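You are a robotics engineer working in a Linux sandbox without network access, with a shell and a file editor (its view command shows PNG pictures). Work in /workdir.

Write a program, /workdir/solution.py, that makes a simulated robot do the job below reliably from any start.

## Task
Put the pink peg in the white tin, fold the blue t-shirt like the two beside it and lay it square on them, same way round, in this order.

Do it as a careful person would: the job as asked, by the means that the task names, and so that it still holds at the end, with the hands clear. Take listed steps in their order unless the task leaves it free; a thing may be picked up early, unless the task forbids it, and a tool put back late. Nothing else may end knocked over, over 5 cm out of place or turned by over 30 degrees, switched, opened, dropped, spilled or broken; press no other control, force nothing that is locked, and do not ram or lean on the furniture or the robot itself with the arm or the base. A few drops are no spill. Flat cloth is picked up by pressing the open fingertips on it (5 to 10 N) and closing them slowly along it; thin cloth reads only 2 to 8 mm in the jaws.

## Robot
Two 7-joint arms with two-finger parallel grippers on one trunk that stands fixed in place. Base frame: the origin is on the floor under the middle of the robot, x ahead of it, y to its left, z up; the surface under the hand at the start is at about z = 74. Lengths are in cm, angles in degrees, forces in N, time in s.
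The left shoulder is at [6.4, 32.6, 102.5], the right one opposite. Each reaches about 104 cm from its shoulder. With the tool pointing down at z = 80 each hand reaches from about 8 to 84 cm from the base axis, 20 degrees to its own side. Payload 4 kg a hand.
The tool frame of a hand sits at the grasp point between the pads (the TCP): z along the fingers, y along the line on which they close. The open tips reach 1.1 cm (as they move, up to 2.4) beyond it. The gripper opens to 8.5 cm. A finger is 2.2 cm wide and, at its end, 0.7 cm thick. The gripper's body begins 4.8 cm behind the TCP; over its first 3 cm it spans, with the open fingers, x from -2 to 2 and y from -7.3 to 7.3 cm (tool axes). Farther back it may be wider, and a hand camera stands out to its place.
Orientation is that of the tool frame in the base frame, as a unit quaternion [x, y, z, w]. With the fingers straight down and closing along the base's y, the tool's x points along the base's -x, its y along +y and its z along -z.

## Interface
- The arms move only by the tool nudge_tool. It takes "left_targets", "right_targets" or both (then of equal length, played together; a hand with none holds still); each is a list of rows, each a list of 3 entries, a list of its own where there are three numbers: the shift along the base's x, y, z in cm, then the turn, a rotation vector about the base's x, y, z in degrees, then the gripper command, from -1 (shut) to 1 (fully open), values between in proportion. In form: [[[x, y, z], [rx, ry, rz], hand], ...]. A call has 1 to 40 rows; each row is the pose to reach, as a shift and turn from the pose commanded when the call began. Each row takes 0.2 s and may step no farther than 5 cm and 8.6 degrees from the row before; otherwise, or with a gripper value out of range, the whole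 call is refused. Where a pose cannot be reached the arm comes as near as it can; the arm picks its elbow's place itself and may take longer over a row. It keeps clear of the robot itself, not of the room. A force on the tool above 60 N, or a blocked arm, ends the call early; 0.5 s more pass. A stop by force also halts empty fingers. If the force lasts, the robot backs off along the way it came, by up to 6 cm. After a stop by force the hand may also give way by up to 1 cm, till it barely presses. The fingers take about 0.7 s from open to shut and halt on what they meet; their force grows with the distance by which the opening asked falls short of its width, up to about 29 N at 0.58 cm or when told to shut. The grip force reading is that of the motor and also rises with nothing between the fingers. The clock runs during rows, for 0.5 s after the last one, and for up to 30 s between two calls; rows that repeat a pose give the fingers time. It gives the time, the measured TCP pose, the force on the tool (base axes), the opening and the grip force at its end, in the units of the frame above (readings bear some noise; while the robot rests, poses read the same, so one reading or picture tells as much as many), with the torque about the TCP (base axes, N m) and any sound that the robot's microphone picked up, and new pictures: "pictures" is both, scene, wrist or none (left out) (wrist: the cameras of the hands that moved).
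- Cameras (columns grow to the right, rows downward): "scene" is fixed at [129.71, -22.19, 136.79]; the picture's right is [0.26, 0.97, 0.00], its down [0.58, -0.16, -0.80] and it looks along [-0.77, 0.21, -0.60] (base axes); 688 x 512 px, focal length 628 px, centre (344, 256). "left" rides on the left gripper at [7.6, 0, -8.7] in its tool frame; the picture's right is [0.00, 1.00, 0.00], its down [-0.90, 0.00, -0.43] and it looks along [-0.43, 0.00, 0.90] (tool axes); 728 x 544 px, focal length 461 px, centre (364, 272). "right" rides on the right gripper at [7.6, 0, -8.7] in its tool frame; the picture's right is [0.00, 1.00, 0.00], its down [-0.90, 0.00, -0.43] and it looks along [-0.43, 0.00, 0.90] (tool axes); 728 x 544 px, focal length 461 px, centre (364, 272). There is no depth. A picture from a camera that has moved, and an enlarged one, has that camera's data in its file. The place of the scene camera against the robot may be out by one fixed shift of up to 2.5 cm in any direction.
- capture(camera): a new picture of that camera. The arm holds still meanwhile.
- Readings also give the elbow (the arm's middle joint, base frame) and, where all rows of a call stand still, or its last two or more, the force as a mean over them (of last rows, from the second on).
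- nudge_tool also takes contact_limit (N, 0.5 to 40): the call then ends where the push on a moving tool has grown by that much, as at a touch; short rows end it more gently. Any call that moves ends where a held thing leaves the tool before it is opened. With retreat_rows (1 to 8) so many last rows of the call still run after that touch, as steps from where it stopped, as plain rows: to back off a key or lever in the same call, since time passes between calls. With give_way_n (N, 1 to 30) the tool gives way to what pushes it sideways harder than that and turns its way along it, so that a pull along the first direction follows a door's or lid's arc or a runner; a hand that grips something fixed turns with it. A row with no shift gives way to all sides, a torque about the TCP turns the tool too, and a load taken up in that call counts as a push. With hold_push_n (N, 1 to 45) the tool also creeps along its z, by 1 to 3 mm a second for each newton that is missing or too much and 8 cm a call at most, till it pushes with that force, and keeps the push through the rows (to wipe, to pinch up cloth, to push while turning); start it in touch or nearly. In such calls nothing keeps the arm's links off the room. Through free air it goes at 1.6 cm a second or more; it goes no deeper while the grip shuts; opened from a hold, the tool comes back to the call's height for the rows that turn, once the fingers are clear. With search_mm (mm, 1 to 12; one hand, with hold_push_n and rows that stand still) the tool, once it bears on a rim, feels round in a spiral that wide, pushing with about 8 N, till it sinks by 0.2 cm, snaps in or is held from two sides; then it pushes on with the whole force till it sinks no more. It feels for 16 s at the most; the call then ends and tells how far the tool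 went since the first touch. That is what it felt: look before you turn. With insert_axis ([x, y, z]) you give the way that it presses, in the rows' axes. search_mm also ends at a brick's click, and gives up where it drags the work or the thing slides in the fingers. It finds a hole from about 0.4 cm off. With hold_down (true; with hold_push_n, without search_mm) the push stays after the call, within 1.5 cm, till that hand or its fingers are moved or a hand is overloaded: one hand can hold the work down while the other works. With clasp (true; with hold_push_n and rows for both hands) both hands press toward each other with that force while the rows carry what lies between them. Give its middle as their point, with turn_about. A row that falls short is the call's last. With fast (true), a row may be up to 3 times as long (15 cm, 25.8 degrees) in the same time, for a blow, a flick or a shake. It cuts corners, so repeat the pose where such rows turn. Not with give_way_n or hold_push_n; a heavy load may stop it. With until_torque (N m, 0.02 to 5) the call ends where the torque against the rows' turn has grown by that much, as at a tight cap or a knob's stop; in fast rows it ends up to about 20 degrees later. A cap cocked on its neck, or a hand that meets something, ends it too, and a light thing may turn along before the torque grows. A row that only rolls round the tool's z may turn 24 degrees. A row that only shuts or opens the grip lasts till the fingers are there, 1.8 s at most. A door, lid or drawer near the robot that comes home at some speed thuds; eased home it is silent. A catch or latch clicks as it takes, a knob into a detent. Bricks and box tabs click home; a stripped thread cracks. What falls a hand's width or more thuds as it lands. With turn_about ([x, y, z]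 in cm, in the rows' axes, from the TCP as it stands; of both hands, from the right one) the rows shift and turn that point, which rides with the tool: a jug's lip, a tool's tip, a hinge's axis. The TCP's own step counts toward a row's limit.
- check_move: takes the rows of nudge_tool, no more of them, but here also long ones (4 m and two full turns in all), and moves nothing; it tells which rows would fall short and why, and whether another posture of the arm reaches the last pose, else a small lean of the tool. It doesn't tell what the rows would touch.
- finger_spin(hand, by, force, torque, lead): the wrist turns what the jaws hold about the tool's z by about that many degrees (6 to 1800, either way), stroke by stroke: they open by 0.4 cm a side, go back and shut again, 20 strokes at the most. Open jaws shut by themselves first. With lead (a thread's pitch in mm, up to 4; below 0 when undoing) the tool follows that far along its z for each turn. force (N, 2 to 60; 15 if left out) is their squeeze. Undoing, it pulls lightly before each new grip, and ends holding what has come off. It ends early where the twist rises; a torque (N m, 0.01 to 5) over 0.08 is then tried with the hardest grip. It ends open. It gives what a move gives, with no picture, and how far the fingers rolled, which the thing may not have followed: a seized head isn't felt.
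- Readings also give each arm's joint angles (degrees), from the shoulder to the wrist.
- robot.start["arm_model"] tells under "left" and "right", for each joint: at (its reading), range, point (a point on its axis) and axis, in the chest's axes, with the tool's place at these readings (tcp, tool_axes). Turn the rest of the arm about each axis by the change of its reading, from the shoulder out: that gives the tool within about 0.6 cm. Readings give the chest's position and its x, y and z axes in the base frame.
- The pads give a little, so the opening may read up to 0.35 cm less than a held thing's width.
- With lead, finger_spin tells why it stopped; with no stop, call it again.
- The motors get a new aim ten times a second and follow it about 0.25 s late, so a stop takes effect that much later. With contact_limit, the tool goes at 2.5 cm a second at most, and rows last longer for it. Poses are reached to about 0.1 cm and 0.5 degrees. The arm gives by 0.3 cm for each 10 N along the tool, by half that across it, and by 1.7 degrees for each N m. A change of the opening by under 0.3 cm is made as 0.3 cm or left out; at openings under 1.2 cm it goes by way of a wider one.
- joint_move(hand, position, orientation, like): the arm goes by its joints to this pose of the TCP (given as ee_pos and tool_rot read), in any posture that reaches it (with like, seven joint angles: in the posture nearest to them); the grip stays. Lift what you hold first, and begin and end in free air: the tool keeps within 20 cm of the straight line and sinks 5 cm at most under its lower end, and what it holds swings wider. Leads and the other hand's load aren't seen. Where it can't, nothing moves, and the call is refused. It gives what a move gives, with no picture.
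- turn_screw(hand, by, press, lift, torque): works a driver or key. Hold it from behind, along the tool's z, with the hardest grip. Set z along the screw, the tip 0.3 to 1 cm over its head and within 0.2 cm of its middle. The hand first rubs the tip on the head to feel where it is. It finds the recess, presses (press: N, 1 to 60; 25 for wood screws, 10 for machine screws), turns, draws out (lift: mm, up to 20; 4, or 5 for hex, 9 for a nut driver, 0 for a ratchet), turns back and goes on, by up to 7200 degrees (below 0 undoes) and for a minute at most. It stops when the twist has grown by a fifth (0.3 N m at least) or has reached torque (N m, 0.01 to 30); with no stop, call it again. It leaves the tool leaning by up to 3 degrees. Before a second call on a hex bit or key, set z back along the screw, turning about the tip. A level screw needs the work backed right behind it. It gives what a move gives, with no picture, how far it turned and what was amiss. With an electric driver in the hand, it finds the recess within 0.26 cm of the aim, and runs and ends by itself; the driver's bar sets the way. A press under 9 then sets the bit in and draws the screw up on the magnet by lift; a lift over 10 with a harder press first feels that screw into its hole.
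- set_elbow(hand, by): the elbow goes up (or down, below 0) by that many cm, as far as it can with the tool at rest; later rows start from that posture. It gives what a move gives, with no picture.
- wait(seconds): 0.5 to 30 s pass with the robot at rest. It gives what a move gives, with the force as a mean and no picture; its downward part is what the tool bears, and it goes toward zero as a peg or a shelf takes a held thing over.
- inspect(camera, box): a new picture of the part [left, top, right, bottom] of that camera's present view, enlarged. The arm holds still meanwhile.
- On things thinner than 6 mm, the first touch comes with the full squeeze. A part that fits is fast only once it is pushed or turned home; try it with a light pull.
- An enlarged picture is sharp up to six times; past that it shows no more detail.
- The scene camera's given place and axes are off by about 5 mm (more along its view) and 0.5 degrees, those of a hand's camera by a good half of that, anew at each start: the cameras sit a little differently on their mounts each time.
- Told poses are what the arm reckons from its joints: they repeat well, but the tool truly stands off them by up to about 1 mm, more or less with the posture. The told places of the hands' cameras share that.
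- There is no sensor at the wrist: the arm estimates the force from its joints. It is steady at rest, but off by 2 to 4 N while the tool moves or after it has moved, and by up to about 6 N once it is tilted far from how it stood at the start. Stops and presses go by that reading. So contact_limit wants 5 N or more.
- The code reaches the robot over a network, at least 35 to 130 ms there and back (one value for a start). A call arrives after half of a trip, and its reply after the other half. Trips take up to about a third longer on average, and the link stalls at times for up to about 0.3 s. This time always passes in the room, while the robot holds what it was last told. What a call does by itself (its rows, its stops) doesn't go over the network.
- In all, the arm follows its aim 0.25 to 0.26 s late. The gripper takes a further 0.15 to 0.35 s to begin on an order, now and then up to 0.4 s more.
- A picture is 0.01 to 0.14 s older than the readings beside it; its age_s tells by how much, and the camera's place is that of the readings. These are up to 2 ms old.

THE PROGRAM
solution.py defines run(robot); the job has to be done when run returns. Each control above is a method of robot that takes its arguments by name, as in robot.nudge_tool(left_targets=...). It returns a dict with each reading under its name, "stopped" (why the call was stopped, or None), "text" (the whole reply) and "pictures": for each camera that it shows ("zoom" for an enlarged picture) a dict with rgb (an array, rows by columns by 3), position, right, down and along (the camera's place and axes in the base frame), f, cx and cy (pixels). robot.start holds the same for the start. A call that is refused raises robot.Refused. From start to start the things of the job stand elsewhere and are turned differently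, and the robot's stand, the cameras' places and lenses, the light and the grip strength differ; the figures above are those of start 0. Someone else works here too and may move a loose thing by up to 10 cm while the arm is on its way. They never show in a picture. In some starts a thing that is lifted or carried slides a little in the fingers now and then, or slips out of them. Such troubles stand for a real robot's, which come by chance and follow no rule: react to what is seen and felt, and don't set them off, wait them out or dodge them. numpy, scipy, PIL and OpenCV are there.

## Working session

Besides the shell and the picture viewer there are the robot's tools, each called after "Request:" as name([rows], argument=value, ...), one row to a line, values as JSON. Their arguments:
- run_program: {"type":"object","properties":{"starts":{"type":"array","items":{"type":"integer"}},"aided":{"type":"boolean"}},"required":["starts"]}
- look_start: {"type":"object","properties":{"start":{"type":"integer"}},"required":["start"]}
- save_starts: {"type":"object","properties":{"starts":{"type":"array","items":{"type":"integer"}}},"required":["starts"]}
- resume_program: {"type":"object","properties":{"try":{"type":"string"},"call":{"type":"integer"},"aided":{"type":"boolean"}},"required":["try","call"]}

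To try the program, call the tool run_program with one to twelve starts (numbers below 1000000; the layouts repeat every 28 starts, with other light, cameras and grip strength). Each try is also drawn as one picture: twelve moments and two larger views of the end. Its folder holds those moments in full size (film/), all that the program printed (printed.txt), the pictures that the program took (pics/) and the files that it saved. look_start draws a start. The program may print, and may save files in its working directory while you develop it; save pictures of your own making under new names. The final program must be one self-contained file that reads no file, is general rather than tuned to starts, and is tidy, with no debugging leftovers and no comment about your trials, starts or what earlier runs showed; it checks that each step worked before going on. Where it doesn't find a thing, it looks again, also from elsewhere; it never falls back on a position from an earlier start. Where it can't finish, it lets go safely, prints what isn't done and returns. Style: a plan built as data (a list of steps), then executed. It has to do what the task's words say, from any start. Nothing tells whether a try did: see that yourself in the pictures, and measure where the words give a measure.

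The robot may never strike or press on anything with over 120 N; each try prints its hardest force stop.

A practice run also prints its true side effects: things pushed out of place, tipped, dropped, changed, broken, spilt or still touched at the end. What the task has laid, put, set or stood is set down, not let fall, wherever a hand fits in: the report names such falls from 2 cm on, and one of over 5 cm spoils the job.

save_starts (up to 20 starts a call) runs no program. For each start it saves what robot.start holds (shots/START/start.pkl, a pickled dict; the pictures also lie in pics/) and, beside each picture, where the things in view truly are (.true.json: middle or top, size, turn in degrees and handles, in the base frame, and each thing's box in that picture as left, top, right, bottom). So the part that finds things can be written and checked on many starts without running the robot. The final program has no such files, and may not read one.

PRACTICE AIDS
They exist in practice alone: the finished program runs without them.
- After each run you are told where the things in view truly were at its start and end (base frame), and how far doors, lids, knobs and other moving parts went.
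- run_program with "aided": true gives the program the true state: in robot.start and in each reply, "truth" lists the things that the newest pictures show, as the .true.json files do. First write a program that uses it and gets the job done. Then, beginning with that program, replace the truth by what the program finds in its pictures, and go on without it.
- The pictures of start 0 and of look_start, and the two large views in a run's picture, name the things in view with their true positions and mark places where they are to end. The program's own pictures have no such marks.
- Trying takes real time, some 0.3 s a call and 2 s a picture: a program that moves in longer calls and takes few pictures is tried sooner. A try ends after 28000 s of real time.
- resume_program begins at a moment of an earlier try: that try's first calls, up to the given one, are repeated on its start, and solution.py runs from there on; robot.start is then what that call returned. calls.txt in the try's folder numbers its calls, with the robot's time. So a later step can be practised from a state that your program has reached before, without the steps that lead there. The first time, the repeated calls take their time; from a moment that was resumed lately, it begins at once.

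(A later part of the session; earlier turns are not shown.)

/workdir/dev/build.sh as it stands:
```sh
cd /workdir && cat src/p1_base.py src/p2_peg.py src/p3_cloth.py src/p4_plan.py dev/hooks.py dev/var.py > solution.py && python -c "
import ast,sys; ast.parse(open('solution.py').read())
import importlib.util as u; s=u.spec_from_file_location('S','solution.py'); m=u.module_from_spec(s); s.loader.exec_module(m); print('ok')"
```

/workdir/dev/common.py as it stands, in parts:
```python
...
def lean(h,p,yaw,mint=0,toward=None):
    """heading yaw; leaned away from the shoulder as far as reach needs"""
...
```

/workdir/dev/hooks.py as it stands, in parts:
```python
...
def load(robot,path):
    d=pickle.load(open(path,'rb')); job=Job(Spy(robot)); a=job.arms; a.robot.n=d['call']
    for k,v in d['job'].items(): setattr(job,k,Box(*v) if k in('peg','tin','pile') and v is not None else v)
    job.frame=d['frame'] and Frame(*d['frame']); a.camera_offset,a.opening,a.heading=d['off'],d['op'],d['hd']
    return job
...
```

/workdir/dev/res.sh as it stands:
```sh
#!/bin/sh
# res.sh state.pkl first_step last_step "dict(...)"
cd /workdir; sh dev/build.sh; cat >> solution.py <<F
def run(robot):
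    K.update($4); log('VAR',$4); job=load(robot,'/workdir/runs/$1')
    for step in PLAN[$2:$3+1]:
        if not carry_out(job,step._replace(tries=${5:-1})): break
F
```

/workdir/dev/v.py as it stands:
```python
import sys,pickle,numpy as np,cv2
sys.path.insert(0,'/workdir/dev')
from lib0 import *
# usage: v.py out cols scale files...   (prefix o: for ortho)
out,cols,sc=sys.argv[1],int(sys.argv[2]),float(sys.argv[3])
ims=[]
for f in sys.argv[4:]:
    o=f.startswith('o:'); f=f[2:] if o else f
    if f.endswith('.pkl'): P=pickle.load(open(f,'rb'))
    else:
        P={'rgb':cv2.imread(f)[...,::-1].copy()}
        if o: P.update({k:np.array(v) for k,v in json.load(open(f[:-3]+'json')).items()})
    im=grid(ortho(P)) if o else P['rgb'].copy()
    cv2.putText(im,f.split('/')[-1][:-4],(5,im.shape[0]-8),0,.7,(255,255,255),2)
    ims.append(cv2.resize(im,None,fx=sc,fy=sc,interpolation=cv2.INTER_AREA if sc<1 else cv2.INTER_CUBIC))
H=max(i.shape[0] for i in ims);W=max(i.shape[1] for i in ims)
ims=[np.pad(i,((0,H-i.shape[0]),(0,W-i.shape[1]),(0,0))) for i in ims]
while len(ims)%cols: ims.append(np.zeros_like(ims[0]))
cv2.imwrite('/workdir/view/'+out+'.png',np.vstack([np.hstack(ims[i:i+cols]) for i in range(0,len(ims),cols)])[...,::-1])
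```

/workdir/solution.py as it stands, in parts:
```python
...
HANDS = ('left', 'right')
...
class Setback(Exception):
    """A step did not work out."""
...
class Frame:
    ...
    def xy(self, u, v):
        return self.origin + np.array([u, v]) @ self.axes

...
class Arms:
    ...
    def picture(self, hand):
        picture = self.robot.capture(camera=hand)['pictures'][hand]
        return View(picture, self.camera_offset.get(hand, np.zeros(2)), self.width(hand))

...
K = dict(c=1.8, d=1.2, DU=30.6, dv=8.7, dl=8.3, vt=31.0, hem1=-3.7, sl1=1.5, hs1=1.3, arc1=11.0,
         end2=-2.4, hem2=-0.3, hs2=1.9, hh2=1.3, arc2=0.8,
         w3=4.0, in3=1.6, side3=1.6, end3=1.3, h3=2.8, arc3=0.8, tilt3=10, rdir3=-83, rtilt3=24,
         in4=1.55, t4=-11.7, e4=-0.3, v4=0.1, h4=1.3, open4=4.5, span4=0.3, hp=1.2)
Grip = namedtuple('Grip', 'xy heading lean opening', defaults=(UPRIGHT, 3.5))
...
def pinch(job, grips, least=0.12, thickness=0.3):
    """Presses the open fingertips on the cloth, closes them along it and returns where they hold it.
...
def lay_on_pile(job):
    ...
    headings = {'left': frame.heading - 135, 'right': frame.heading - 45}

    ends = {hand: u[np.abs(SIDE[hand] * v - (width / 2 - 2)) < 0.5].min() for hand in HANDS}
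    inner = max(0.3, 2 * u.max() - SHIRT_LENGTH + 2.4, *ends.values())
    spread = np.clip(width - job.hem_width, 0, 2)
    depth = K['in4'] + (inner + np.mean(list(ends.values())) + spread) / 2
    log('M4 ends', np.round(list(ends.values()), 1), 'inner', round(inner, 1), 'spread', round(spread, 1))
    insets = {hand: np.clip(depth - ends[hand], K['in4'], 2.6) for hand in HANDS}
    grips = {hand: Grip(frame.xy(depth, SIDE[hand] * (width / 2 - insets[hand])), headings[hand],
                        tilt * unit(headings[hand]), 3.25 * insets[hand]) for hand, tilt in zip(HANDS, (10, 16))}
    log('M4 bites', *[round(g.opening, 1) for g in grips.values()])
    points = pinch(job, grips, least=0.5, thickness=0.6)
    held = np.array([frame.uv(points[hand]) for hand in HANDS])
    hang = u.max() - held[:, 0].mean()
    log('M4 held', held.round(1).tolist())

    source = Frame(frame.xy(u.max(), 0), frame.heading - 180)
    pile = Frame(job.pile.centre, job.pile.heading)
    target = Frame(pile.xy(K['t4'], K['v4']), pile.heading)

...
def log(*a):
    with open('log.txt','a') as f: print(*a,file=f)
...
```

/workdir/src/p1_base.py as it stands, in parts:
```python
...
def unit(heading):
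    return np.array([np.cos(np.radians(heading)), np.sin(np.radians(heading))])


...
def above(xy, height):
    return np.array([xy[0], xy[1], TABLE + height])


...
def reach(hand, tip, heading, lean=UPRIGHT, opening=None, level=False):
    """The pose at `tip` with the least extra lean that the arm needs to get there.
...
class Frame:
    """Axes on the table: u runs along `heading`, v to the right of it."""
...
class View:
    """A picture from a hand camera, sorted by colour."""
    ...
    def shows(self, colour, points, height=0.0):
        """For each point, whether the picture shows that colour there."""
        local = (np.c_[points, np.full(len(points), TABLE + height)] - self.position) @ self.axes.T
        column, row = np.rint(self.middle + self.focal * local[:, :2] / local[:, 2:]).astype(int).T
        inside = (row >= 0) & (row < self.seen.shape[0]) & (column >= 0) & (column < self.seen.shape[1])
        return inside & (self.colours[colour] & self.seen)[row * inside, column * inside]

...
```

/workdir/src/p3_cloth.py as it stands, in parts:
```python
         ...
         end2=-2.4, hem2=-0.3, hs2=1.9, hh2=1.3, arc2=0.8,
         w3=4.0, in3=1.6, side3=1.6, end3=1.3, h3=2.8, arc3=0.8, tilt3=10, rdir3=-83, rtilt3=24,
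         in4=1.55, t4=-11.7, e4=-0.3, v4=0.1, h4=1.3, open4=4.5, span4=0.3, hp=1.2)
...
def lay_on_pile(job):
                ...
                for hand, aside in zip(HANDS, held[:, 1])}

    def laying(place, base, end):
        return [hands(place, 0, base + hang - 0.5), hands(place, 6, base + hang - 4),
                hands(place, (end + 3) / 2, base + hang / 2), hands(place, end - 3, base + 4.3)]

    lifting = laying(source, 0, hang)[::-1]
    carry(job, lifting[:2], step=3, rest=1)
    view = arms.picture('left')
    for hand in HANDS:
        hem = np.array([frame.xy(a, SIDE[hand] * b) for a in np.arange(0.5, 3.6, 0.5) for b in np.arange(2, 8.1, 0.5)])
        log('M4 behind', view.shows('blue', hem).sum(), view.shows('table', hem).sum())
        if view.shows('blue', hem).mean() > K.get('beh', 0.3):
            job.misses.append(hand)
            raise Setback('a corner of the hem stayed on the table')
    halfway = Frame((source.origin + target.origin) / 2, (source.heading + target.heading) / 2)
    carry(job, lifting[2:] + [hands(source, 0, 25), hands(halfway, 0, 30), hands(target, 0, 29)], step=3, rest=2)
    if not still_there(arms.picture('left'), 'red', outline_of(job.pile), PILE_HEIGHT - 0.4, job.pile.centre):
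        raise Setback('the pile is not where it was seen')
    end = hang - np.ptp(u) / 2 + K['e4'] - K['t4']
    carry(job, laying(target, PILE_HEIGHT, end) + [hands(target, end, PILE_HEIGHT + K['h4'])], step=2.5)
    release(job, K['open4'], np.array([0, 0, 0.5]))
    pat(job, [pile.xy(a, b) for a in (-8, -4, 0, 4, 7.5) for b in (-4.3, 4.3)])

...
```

```bash
cd /workdir && python dev/sm.py 018; python dev/v.py out 4 0.56 $(ls runs/018_start11/[01]*.pkl | head -12)
```

```text
# 11 {in4=1.4}
   ends [-1.3 0.3] inner 1.0 spread 0.0 bites 8.5 4.6 c4 [0.8, 0.51] held [[1.6, 7.4], [1.6, -8.6]] behind 0 91 behind 0 91 z81.9 edges [0.1 0.4 1.5 1. ] pile [ 1.9 21.7 17.9] 
   
   TRUE centre [-0.4, -0.3] neck [9.9, -0.9] corners [[-10.6, 8.4], [8.6, 9.7], [9.8, -9.8], [-7.7, -10.6]] zc 79.4
```

View /workdir/view/out.png

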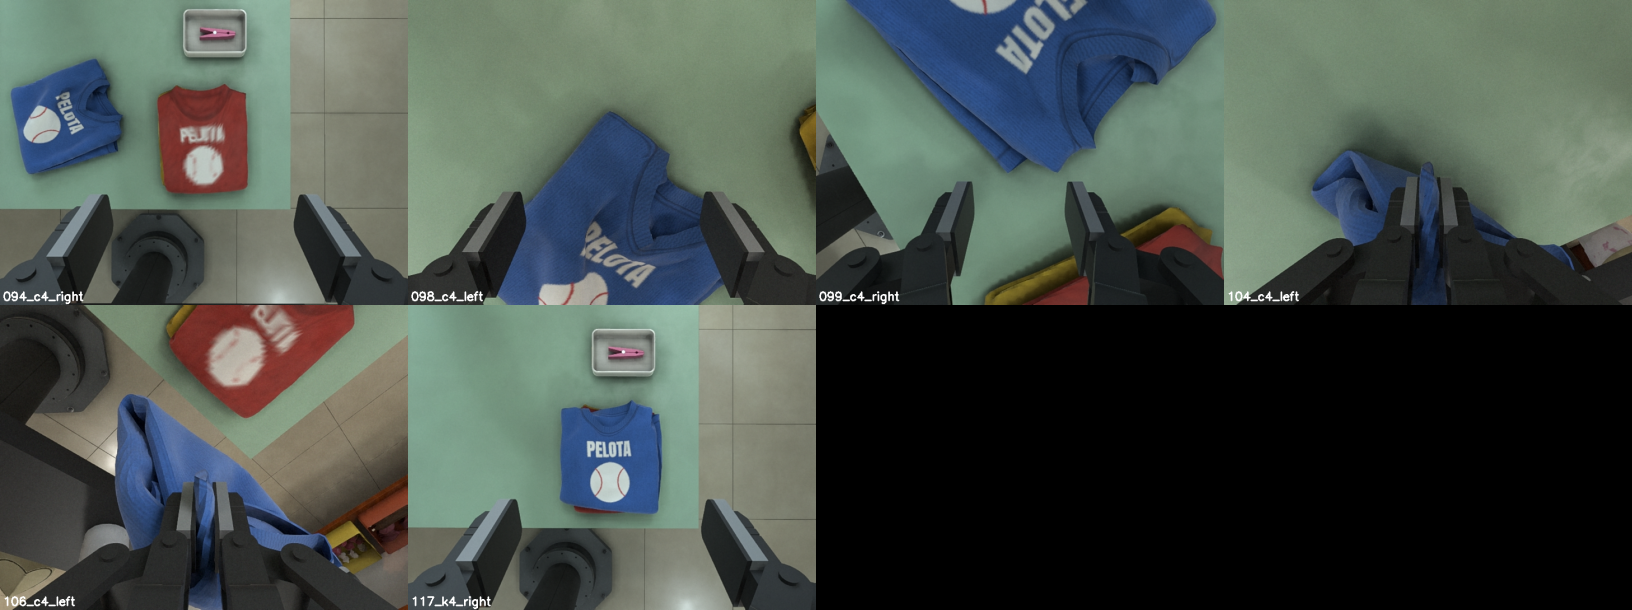

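```bash
cd /workdir && sh dev/res.sh 017_start11/state_k3x.pkl 6 7 "dict(old=1)" 3 && python - <<'E'
s=open('/workdir/solution.py').read()
s=s.replace("    grips = {hand: Grip(frame.xy(depth,","    if K.pop('old',0): depth=1.5; insets=dict.fromkeys(HANDS,1.55)\n    grips = {hand: Grip(frame.xy(depth,").replace("pinch(job, grips, least=0.5","pinch(job, grips, least=0.2")
open('/workdir/solution.py','w').write(s)
E
```

```text
ok
```

Request:
resume_program(try="017_start11", call=92, aided=true)

```text
start 11: the program ran to its end; ended at 245 s after 25 calls; force stops 0; side effects: none; picture: runs/019_start11/film.png
truly, at the start (base frame, cm): pink peg middle [52.0, 33.2, 74.7], turned -168.0 degrees; pelota tin top [77.2, -24.5, 74.4], turned -90.0 degrees; blue t-shirt middle [60.4, 13.5, 75.0], its own corners (two of the hem, then the upper outer ends) [[52.5, 25.9, 74.2], [43.8, 4.9, 74.2], [68.2, -8.6, 74.3], [59.3, 31.6, 74.1]], the middle of its top edge [76.9, 16.4, 74.2], 58% lying open; folded red t-shirt middle [55.1, -22.2, 77.1], turned -88.0 degrees; folded yellow t-shirt middle [56.2, -21.7, 75.0], turned -90.0 degrees; wing nut middle [48.5, 56.3, 75.2], turned -90.0 degrees; wing nut middle [54.0, 56.3, 75.2], turned -90.0 degrees
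truly, at the end (base frame, cm): pink peg middle [77.4, -25.0, 75.1], turned -91.0 degrees; pelota tin top [77.2, -24.5, 74.4], turned -90.0 degrees; blue t-shirt middle [53.4, -23.6, 79.5], its own corners (two of the hem, then the upper outer ends) [[45.6, -33.0, 77.5], [59.5, -25.2, 78.3], [53.8, -18.2, 79.4], [55.7, -17.7, 78.2]], the middle of its top edge [63.5, -21.2, 78.3], 27% lying open; folded red t-shirt middle [55.1, -22.2, 77.1], turned -88.0 degrees; folded yellow t-shirt middle [56.2, -21.7, 75.0], turned -90.0 degrees
```

```bash
cd /workdir && python dev/sm.py 019; python dev/v.py out 4 0.56 $(ls runs/019_start11/[01]*.pkl | tail -n +4| head -12)
```

```text
# 11 {old=1}
   ends [-1.3 0.3] inner 1.0 spread 0.0 bites 5.0 5.0 c4 [0.47, 0.68] held [[1.5, 8.4], [1.5, -8.4]] behind 6 84 behind 16 74 z81.5 edges [ 0.4 -0.1 0.8 1.8] pile [ 1.9 21.7 17.9] 
   
   TRUE centre [-1.7, 1.3] neck [8.4, -0.7] corners [[-9.1, -9.3], [-11.6, 9.8], [9.9, 7.7], [9.5, -9.7]] zc 79.5
```

View /workdir/view/out.png

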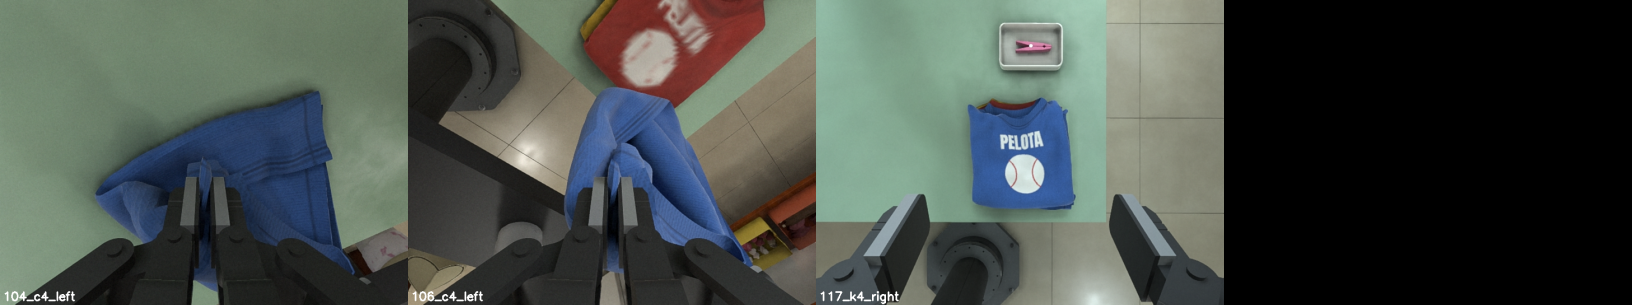

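```bash
cd /workdir && cat > /tmp/t.py <<'E'
import pickle,numpy as np,sys
sys.path.insert(0,'/workdir'); import solution as S
st=pickle.load(open('runs/017_start11/state_k3x.pkl','rb')); fr=S.Frame(*st['frame']); M=[]
for r in('018','019'):
    P=pickle.load(open(f'runs/{r}_start11/104_c4_left.pkl','rb')); V=S.View(P,st['off']['left'],P['w'])
    M.append([''.join('B' if V.shows('blue',np.array([fr.xy(u,v)]))[0] else '.' if V.shows('table',np.array([fr.xy(u,v)]))[0] else ' ' for v in range(14,-15,-1)) for u in range(-1,19)])
for u,(a,b) in zip(range(-1,19),zip(*M)): print(f'{u:3d} {a} | {b}')
E
python /tmp/t.py
```

```text
 -1        ...................... |       .......................
  0       ....................... |      ........................
  1      ........................ |     .........B...............
  2     ......................... |    ......... BBB.............
  3    .......................... |   ..........BBBBBBB..........
  4   ........................... |  ..........BBBBBBBBB.........
  5  ............................ | ...........BBBBBBBBBBBB......
  6 ............................. | ..........BBBBBBBBBBBBBBB....
  7 ............................. | .........BBBBBBBBBBBBBBBBBBB.
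  8 ............................. | ........ BBBBBBBBBBBBBBBBBBBB
  9 ............................. | ........BBBBBBBBBBBBBBBBBBBBB
 10 ............................. | ........BBBBBBBBBBBBBBBBBBBBB
 11 ...............    .......... | .......BBBBBB    BBBBBBBBBBBB
 12 .............             ... | .......BBBBB             BB  
 13 ............                  | ......BBBBB                  
 14 ...........                   | ......BBBB                   
 15 ......BBBB                    | ......BBB                    
 16 .....BBBBB                    | ......BBB                    
 17 .....BBBBB                    | .....BBBB                    
 18 .....BBBBB                    | .....BBBB                    
```

```bash
cd /workdir && python - <<'E'
p='src/p3_cloth.py'; s=open(p).read()
a=s.index("    view = arms.picture('left')\n    for hand in HANDS:"); b=s.index("    halfway = Frame(")
s=s[:a]+'''    uncovered = np.array([frame.xy(a, b) for a in np.arange(1.0, 6.1) for b in np.arange(-7.0, 7.1)])
    share = arms.picture('left').shows('blue', uncovered).mean()
    log('M4 behind', round(share, 2))
    if share > 0.2:
        job.misses += HANDS
        raise Setback('a corner of the hem stayed on the table')
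'''+s[b:]
open(p,'w').write(s)
E
sh dev/res.sh 017_start11/state_k3x.pkl 6 7 "dict(old=1)" 3 && python - <<'E'
s=open('/workdir/solution.py').read()
s=s.replace("    grips = {hand: Grip(frame.xy(depth,","    if K.pop('old',0): depth=1.5; insets=dict.fromkeys(HANDS,1.55)\n    grips = {hand: Grip(frame.xy(depth,").replace("pinch(job, grips, least=0.5","pinch(job, grips, least=0.2")
open('/workdir/solution.py','w').write(s)
E
```

```text
ok
```

Request:
resume_program(try="017_start11", call=92, aided=true)

```text
start 11: the program ran to its end; ended at 276 s after 44 calls; force stops 0; side effects: none; picture: runs/020_start11/film.png
truly, at the start (base frame, cm): pink peg middle [52.0, 33.2, 74.7], turned -168.0 degrees; pelota tin top [77.2, -24.5, 74.4], turned -90.0 degrees; blue t-shirt middle [60.4, 13.5, 75.0], its own corners (two of the hem, then the upper outer ends) [[52.5, 25.9, 74.2], [43.8, 4.9, 74.2], [68.2, -8.6, 74.3], [59.3, 31.6, 74.1]], the middle of its top edge [76.9, 16.4, 74.2], 58% lying open; folded red t-shirt middle [55.1, -22.2, 77.1], turned -88.0 degrees; folded yellow t-shirt middle [56.2, -21.7, 75.0], turned -90.0 degrees; wing nut middle [48.5, 56.3, 75.2], turned -90.0 degrees; wing nut middle [54.0, 56.3, 75.2], turned -90.0 degrees
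truly, at the end (base frame, cm): pink peg middle [77.4, -25.0, 75.1], turned -91.0 degrees; pelota tin top [77.2, -24.5, 74.4], turned -90.0 degrees; blue t-shirt middle [54.8, -22.5, 79.6], its own corners (two of the hem, then the upper outer ends) [[62.6, -20.4, 78.6], [60.5, -24.5, 78.8], [55.1, -17.0, 81.2], [56.3, -17.0, 79.7]], the middle of its top edge [63.8, -20.6, 78.8], 25% lying open; folded red t-shirt middle [55.1, -22.2, 77.1], turned -88.0 degrees; folded yellow t-shirt middle [56.2, -21.7, 75.0], turned -90.0 degrees
Setback: a corner of the hem stayed on the table
```

```bash
cd /workdir && python dev/sm.py 020; python dev/v.py out 4 0.56 $(ls runs/020_start11/[01]*.pkl | tail -n +4| head -12)
```

```text
# 11 {old=1}
   !! c4 SETBACK Setback('a corner of the hem stayed on the table')
   !! k4 CHECK FAILED k4
   ends [-1.3 0.3] inner 1.0 spread 0.0 bites 5.0 5.0 c4 [0.47, 0.65] held [[1.5, 8.4], [1.5, -8.4]] behind 0.51 z78.6 z78.6 
   ends [0.4 1.3] inner 1.3 spread 0.0 bites 7.1 5.0 c4 [0.76, 0.68] held [[3.0, 6.8], [3.0, -7.4]] behind 0.0 z82.2 edges [-0.9 0.5 0.9 1.2] pile [ 2.2 21.7 17.9] 
   
   TRUE centre [-0.3, 0.3] neck [8.8, -1.3] corners [[-7.7, -9.3], [-9.5, 10.1], [10.7, 7.3], [9.1, -10.1]] zc 79.6
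```

View /workdir/view/out.png

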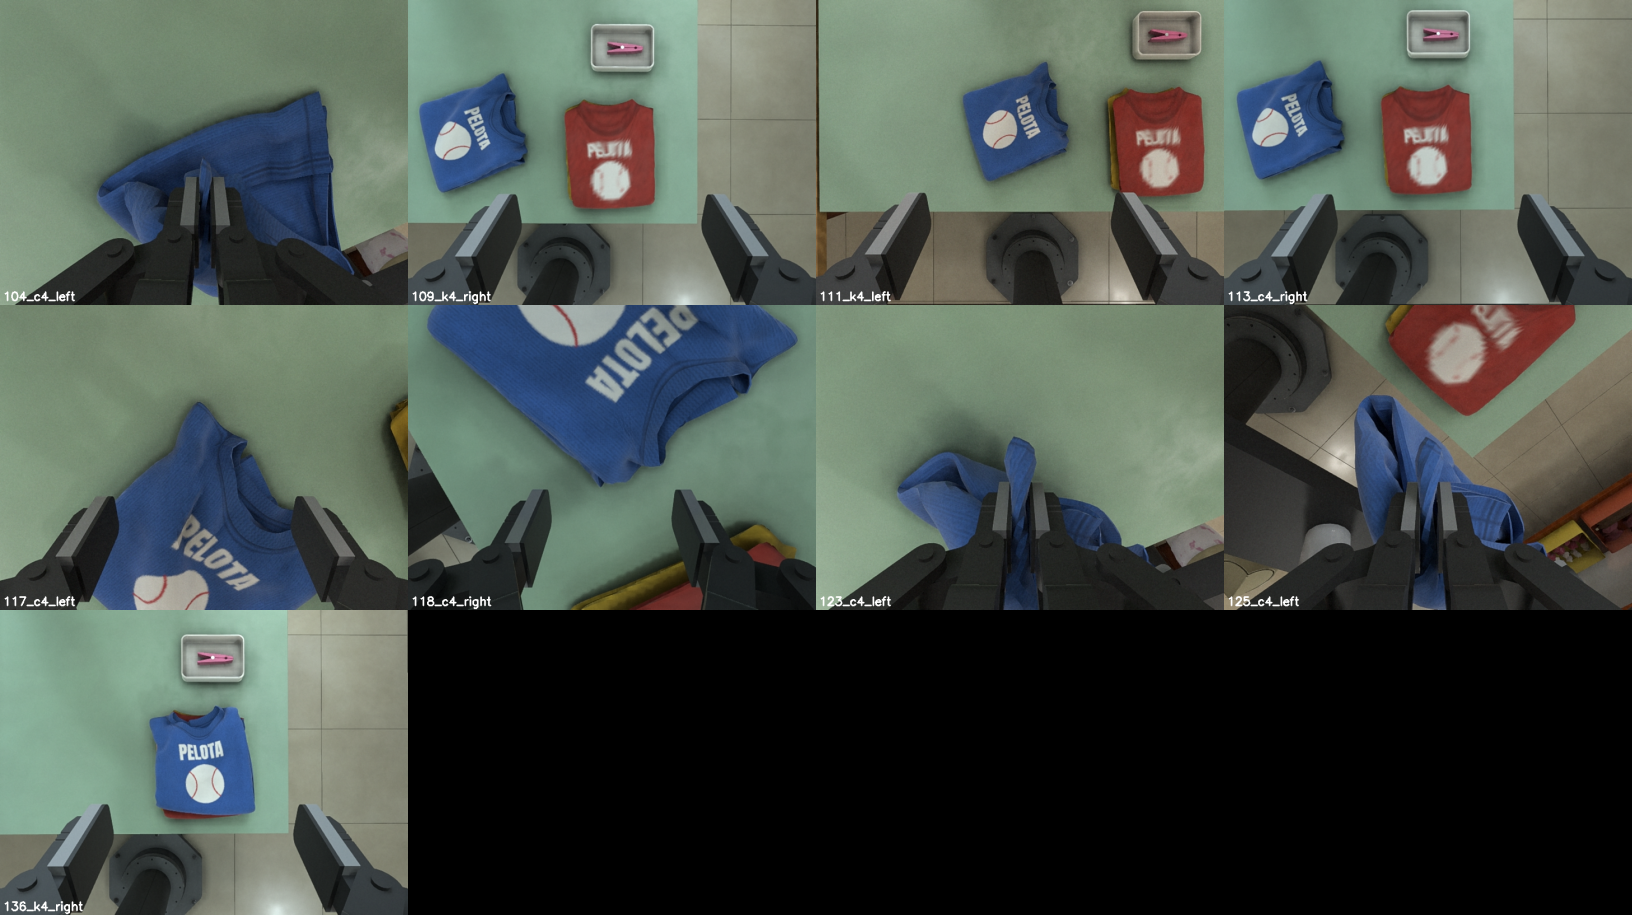

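```bash
cd /workdir && sh dev/build.sh && cat > /tmp/t.py <<'E'
import numpy as np,sys
sys.path.insert(0,'/workdir'); import solution as S
fh=102
for xy in((38.6,33),(44,27),(38.3,26),(44,33),(44,36)):
    o=[]
    for d,t in((-83,24),(-100,25),(-110,26)):
        p=S.reach('right',S.above(xy,.3),fh+90,t*S.unit(fh+d),4,level=True)
        o.append((round(p.lean@S.unit(fh),1),round(p.lean@S.unit(fh-90),1)))
    print(xy,o)
E
python /tmp/t.py; for s in 6 17 24 20; do grep -A8 '== c3' runs/017_start$s/log.txt | grep ' mv ' | sed -n 3p | sed 's/|l.*|r/|r/' | cut -c1-110; done
```

```text
ok
(38.6, 33) [(np.float64(2.9), np.float64(23.8)), (np.float64(-4.3), np.float64(24.6)), (np.float64(-8.9), np.float64(24.4))]
(44, 27) [(np.float64(2.9), np.float64(23.8)), (np.float64(-4.3), np.float64(24.6)), (np.float64(-8.9), np.float64(24.4))]
(38.3, 26) [(np.float64(2.9), np.float64(23.8)), (np.float64(-4.3), np.float64(24.6)), (np.float64(-8.9), np.float64(24.4))]
(44, 33) [(np.float64(2.9), np.float64(23.8)), (np.float64(-4.3), np.float64(24.6)), (np.float64(-8.9), np.float64(26.4))]
(44, 36) [(np.float64(2.9), np.float64(23.8)), (np.float64(-3.3), np.float64(27.6)), (np.float64(-6.9), np.float64(34.4))]
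86 mv t=166.2 |r [43.5,32.8,77.0] Fz=4.8 w=3.96 j=[52,76,-52,49,78,67,94]  
84 mv t=159.7 |r [39.8,33.3,76.6] Fz=4.8 w=3.96 j=[60,80,-54,38,80,79,95]  
84 mv t=160.5 |r [39.4,35.6,76.7] Fz=4.6 w=3.88 j=[64,82,-54,28,80,80,101]  
86 mv t=162.7 |r [38.7,33.1,76.9] Fz=4.5 w=3.96 j=[54,76,-56,52,81,71,87]  
```

```bash
cd /workdir && sed -i "s/rdir3=-83, rtilt3=24/rdir3=-100, rtilt3=25/" src/p3_cloth.py && cat > dev/var.py <<'E'
VAR={
 39:{}, 45:{}, 41:{}, 34:{},
 56:dict(tilt3=7), 57:dict(tilt3=7), 60:dict(rdir3=-107), 61:dict(rdir3=-107),
 63:dict(h3=2.2), 65:dict(h3=2.2,arc3=.7), 71:dict(arc3=.9), 72:dict(dl=8.7,sl1=2.0,hem1=-3.4),
}
E
sh dev/build.sh
```

```text
ok
```

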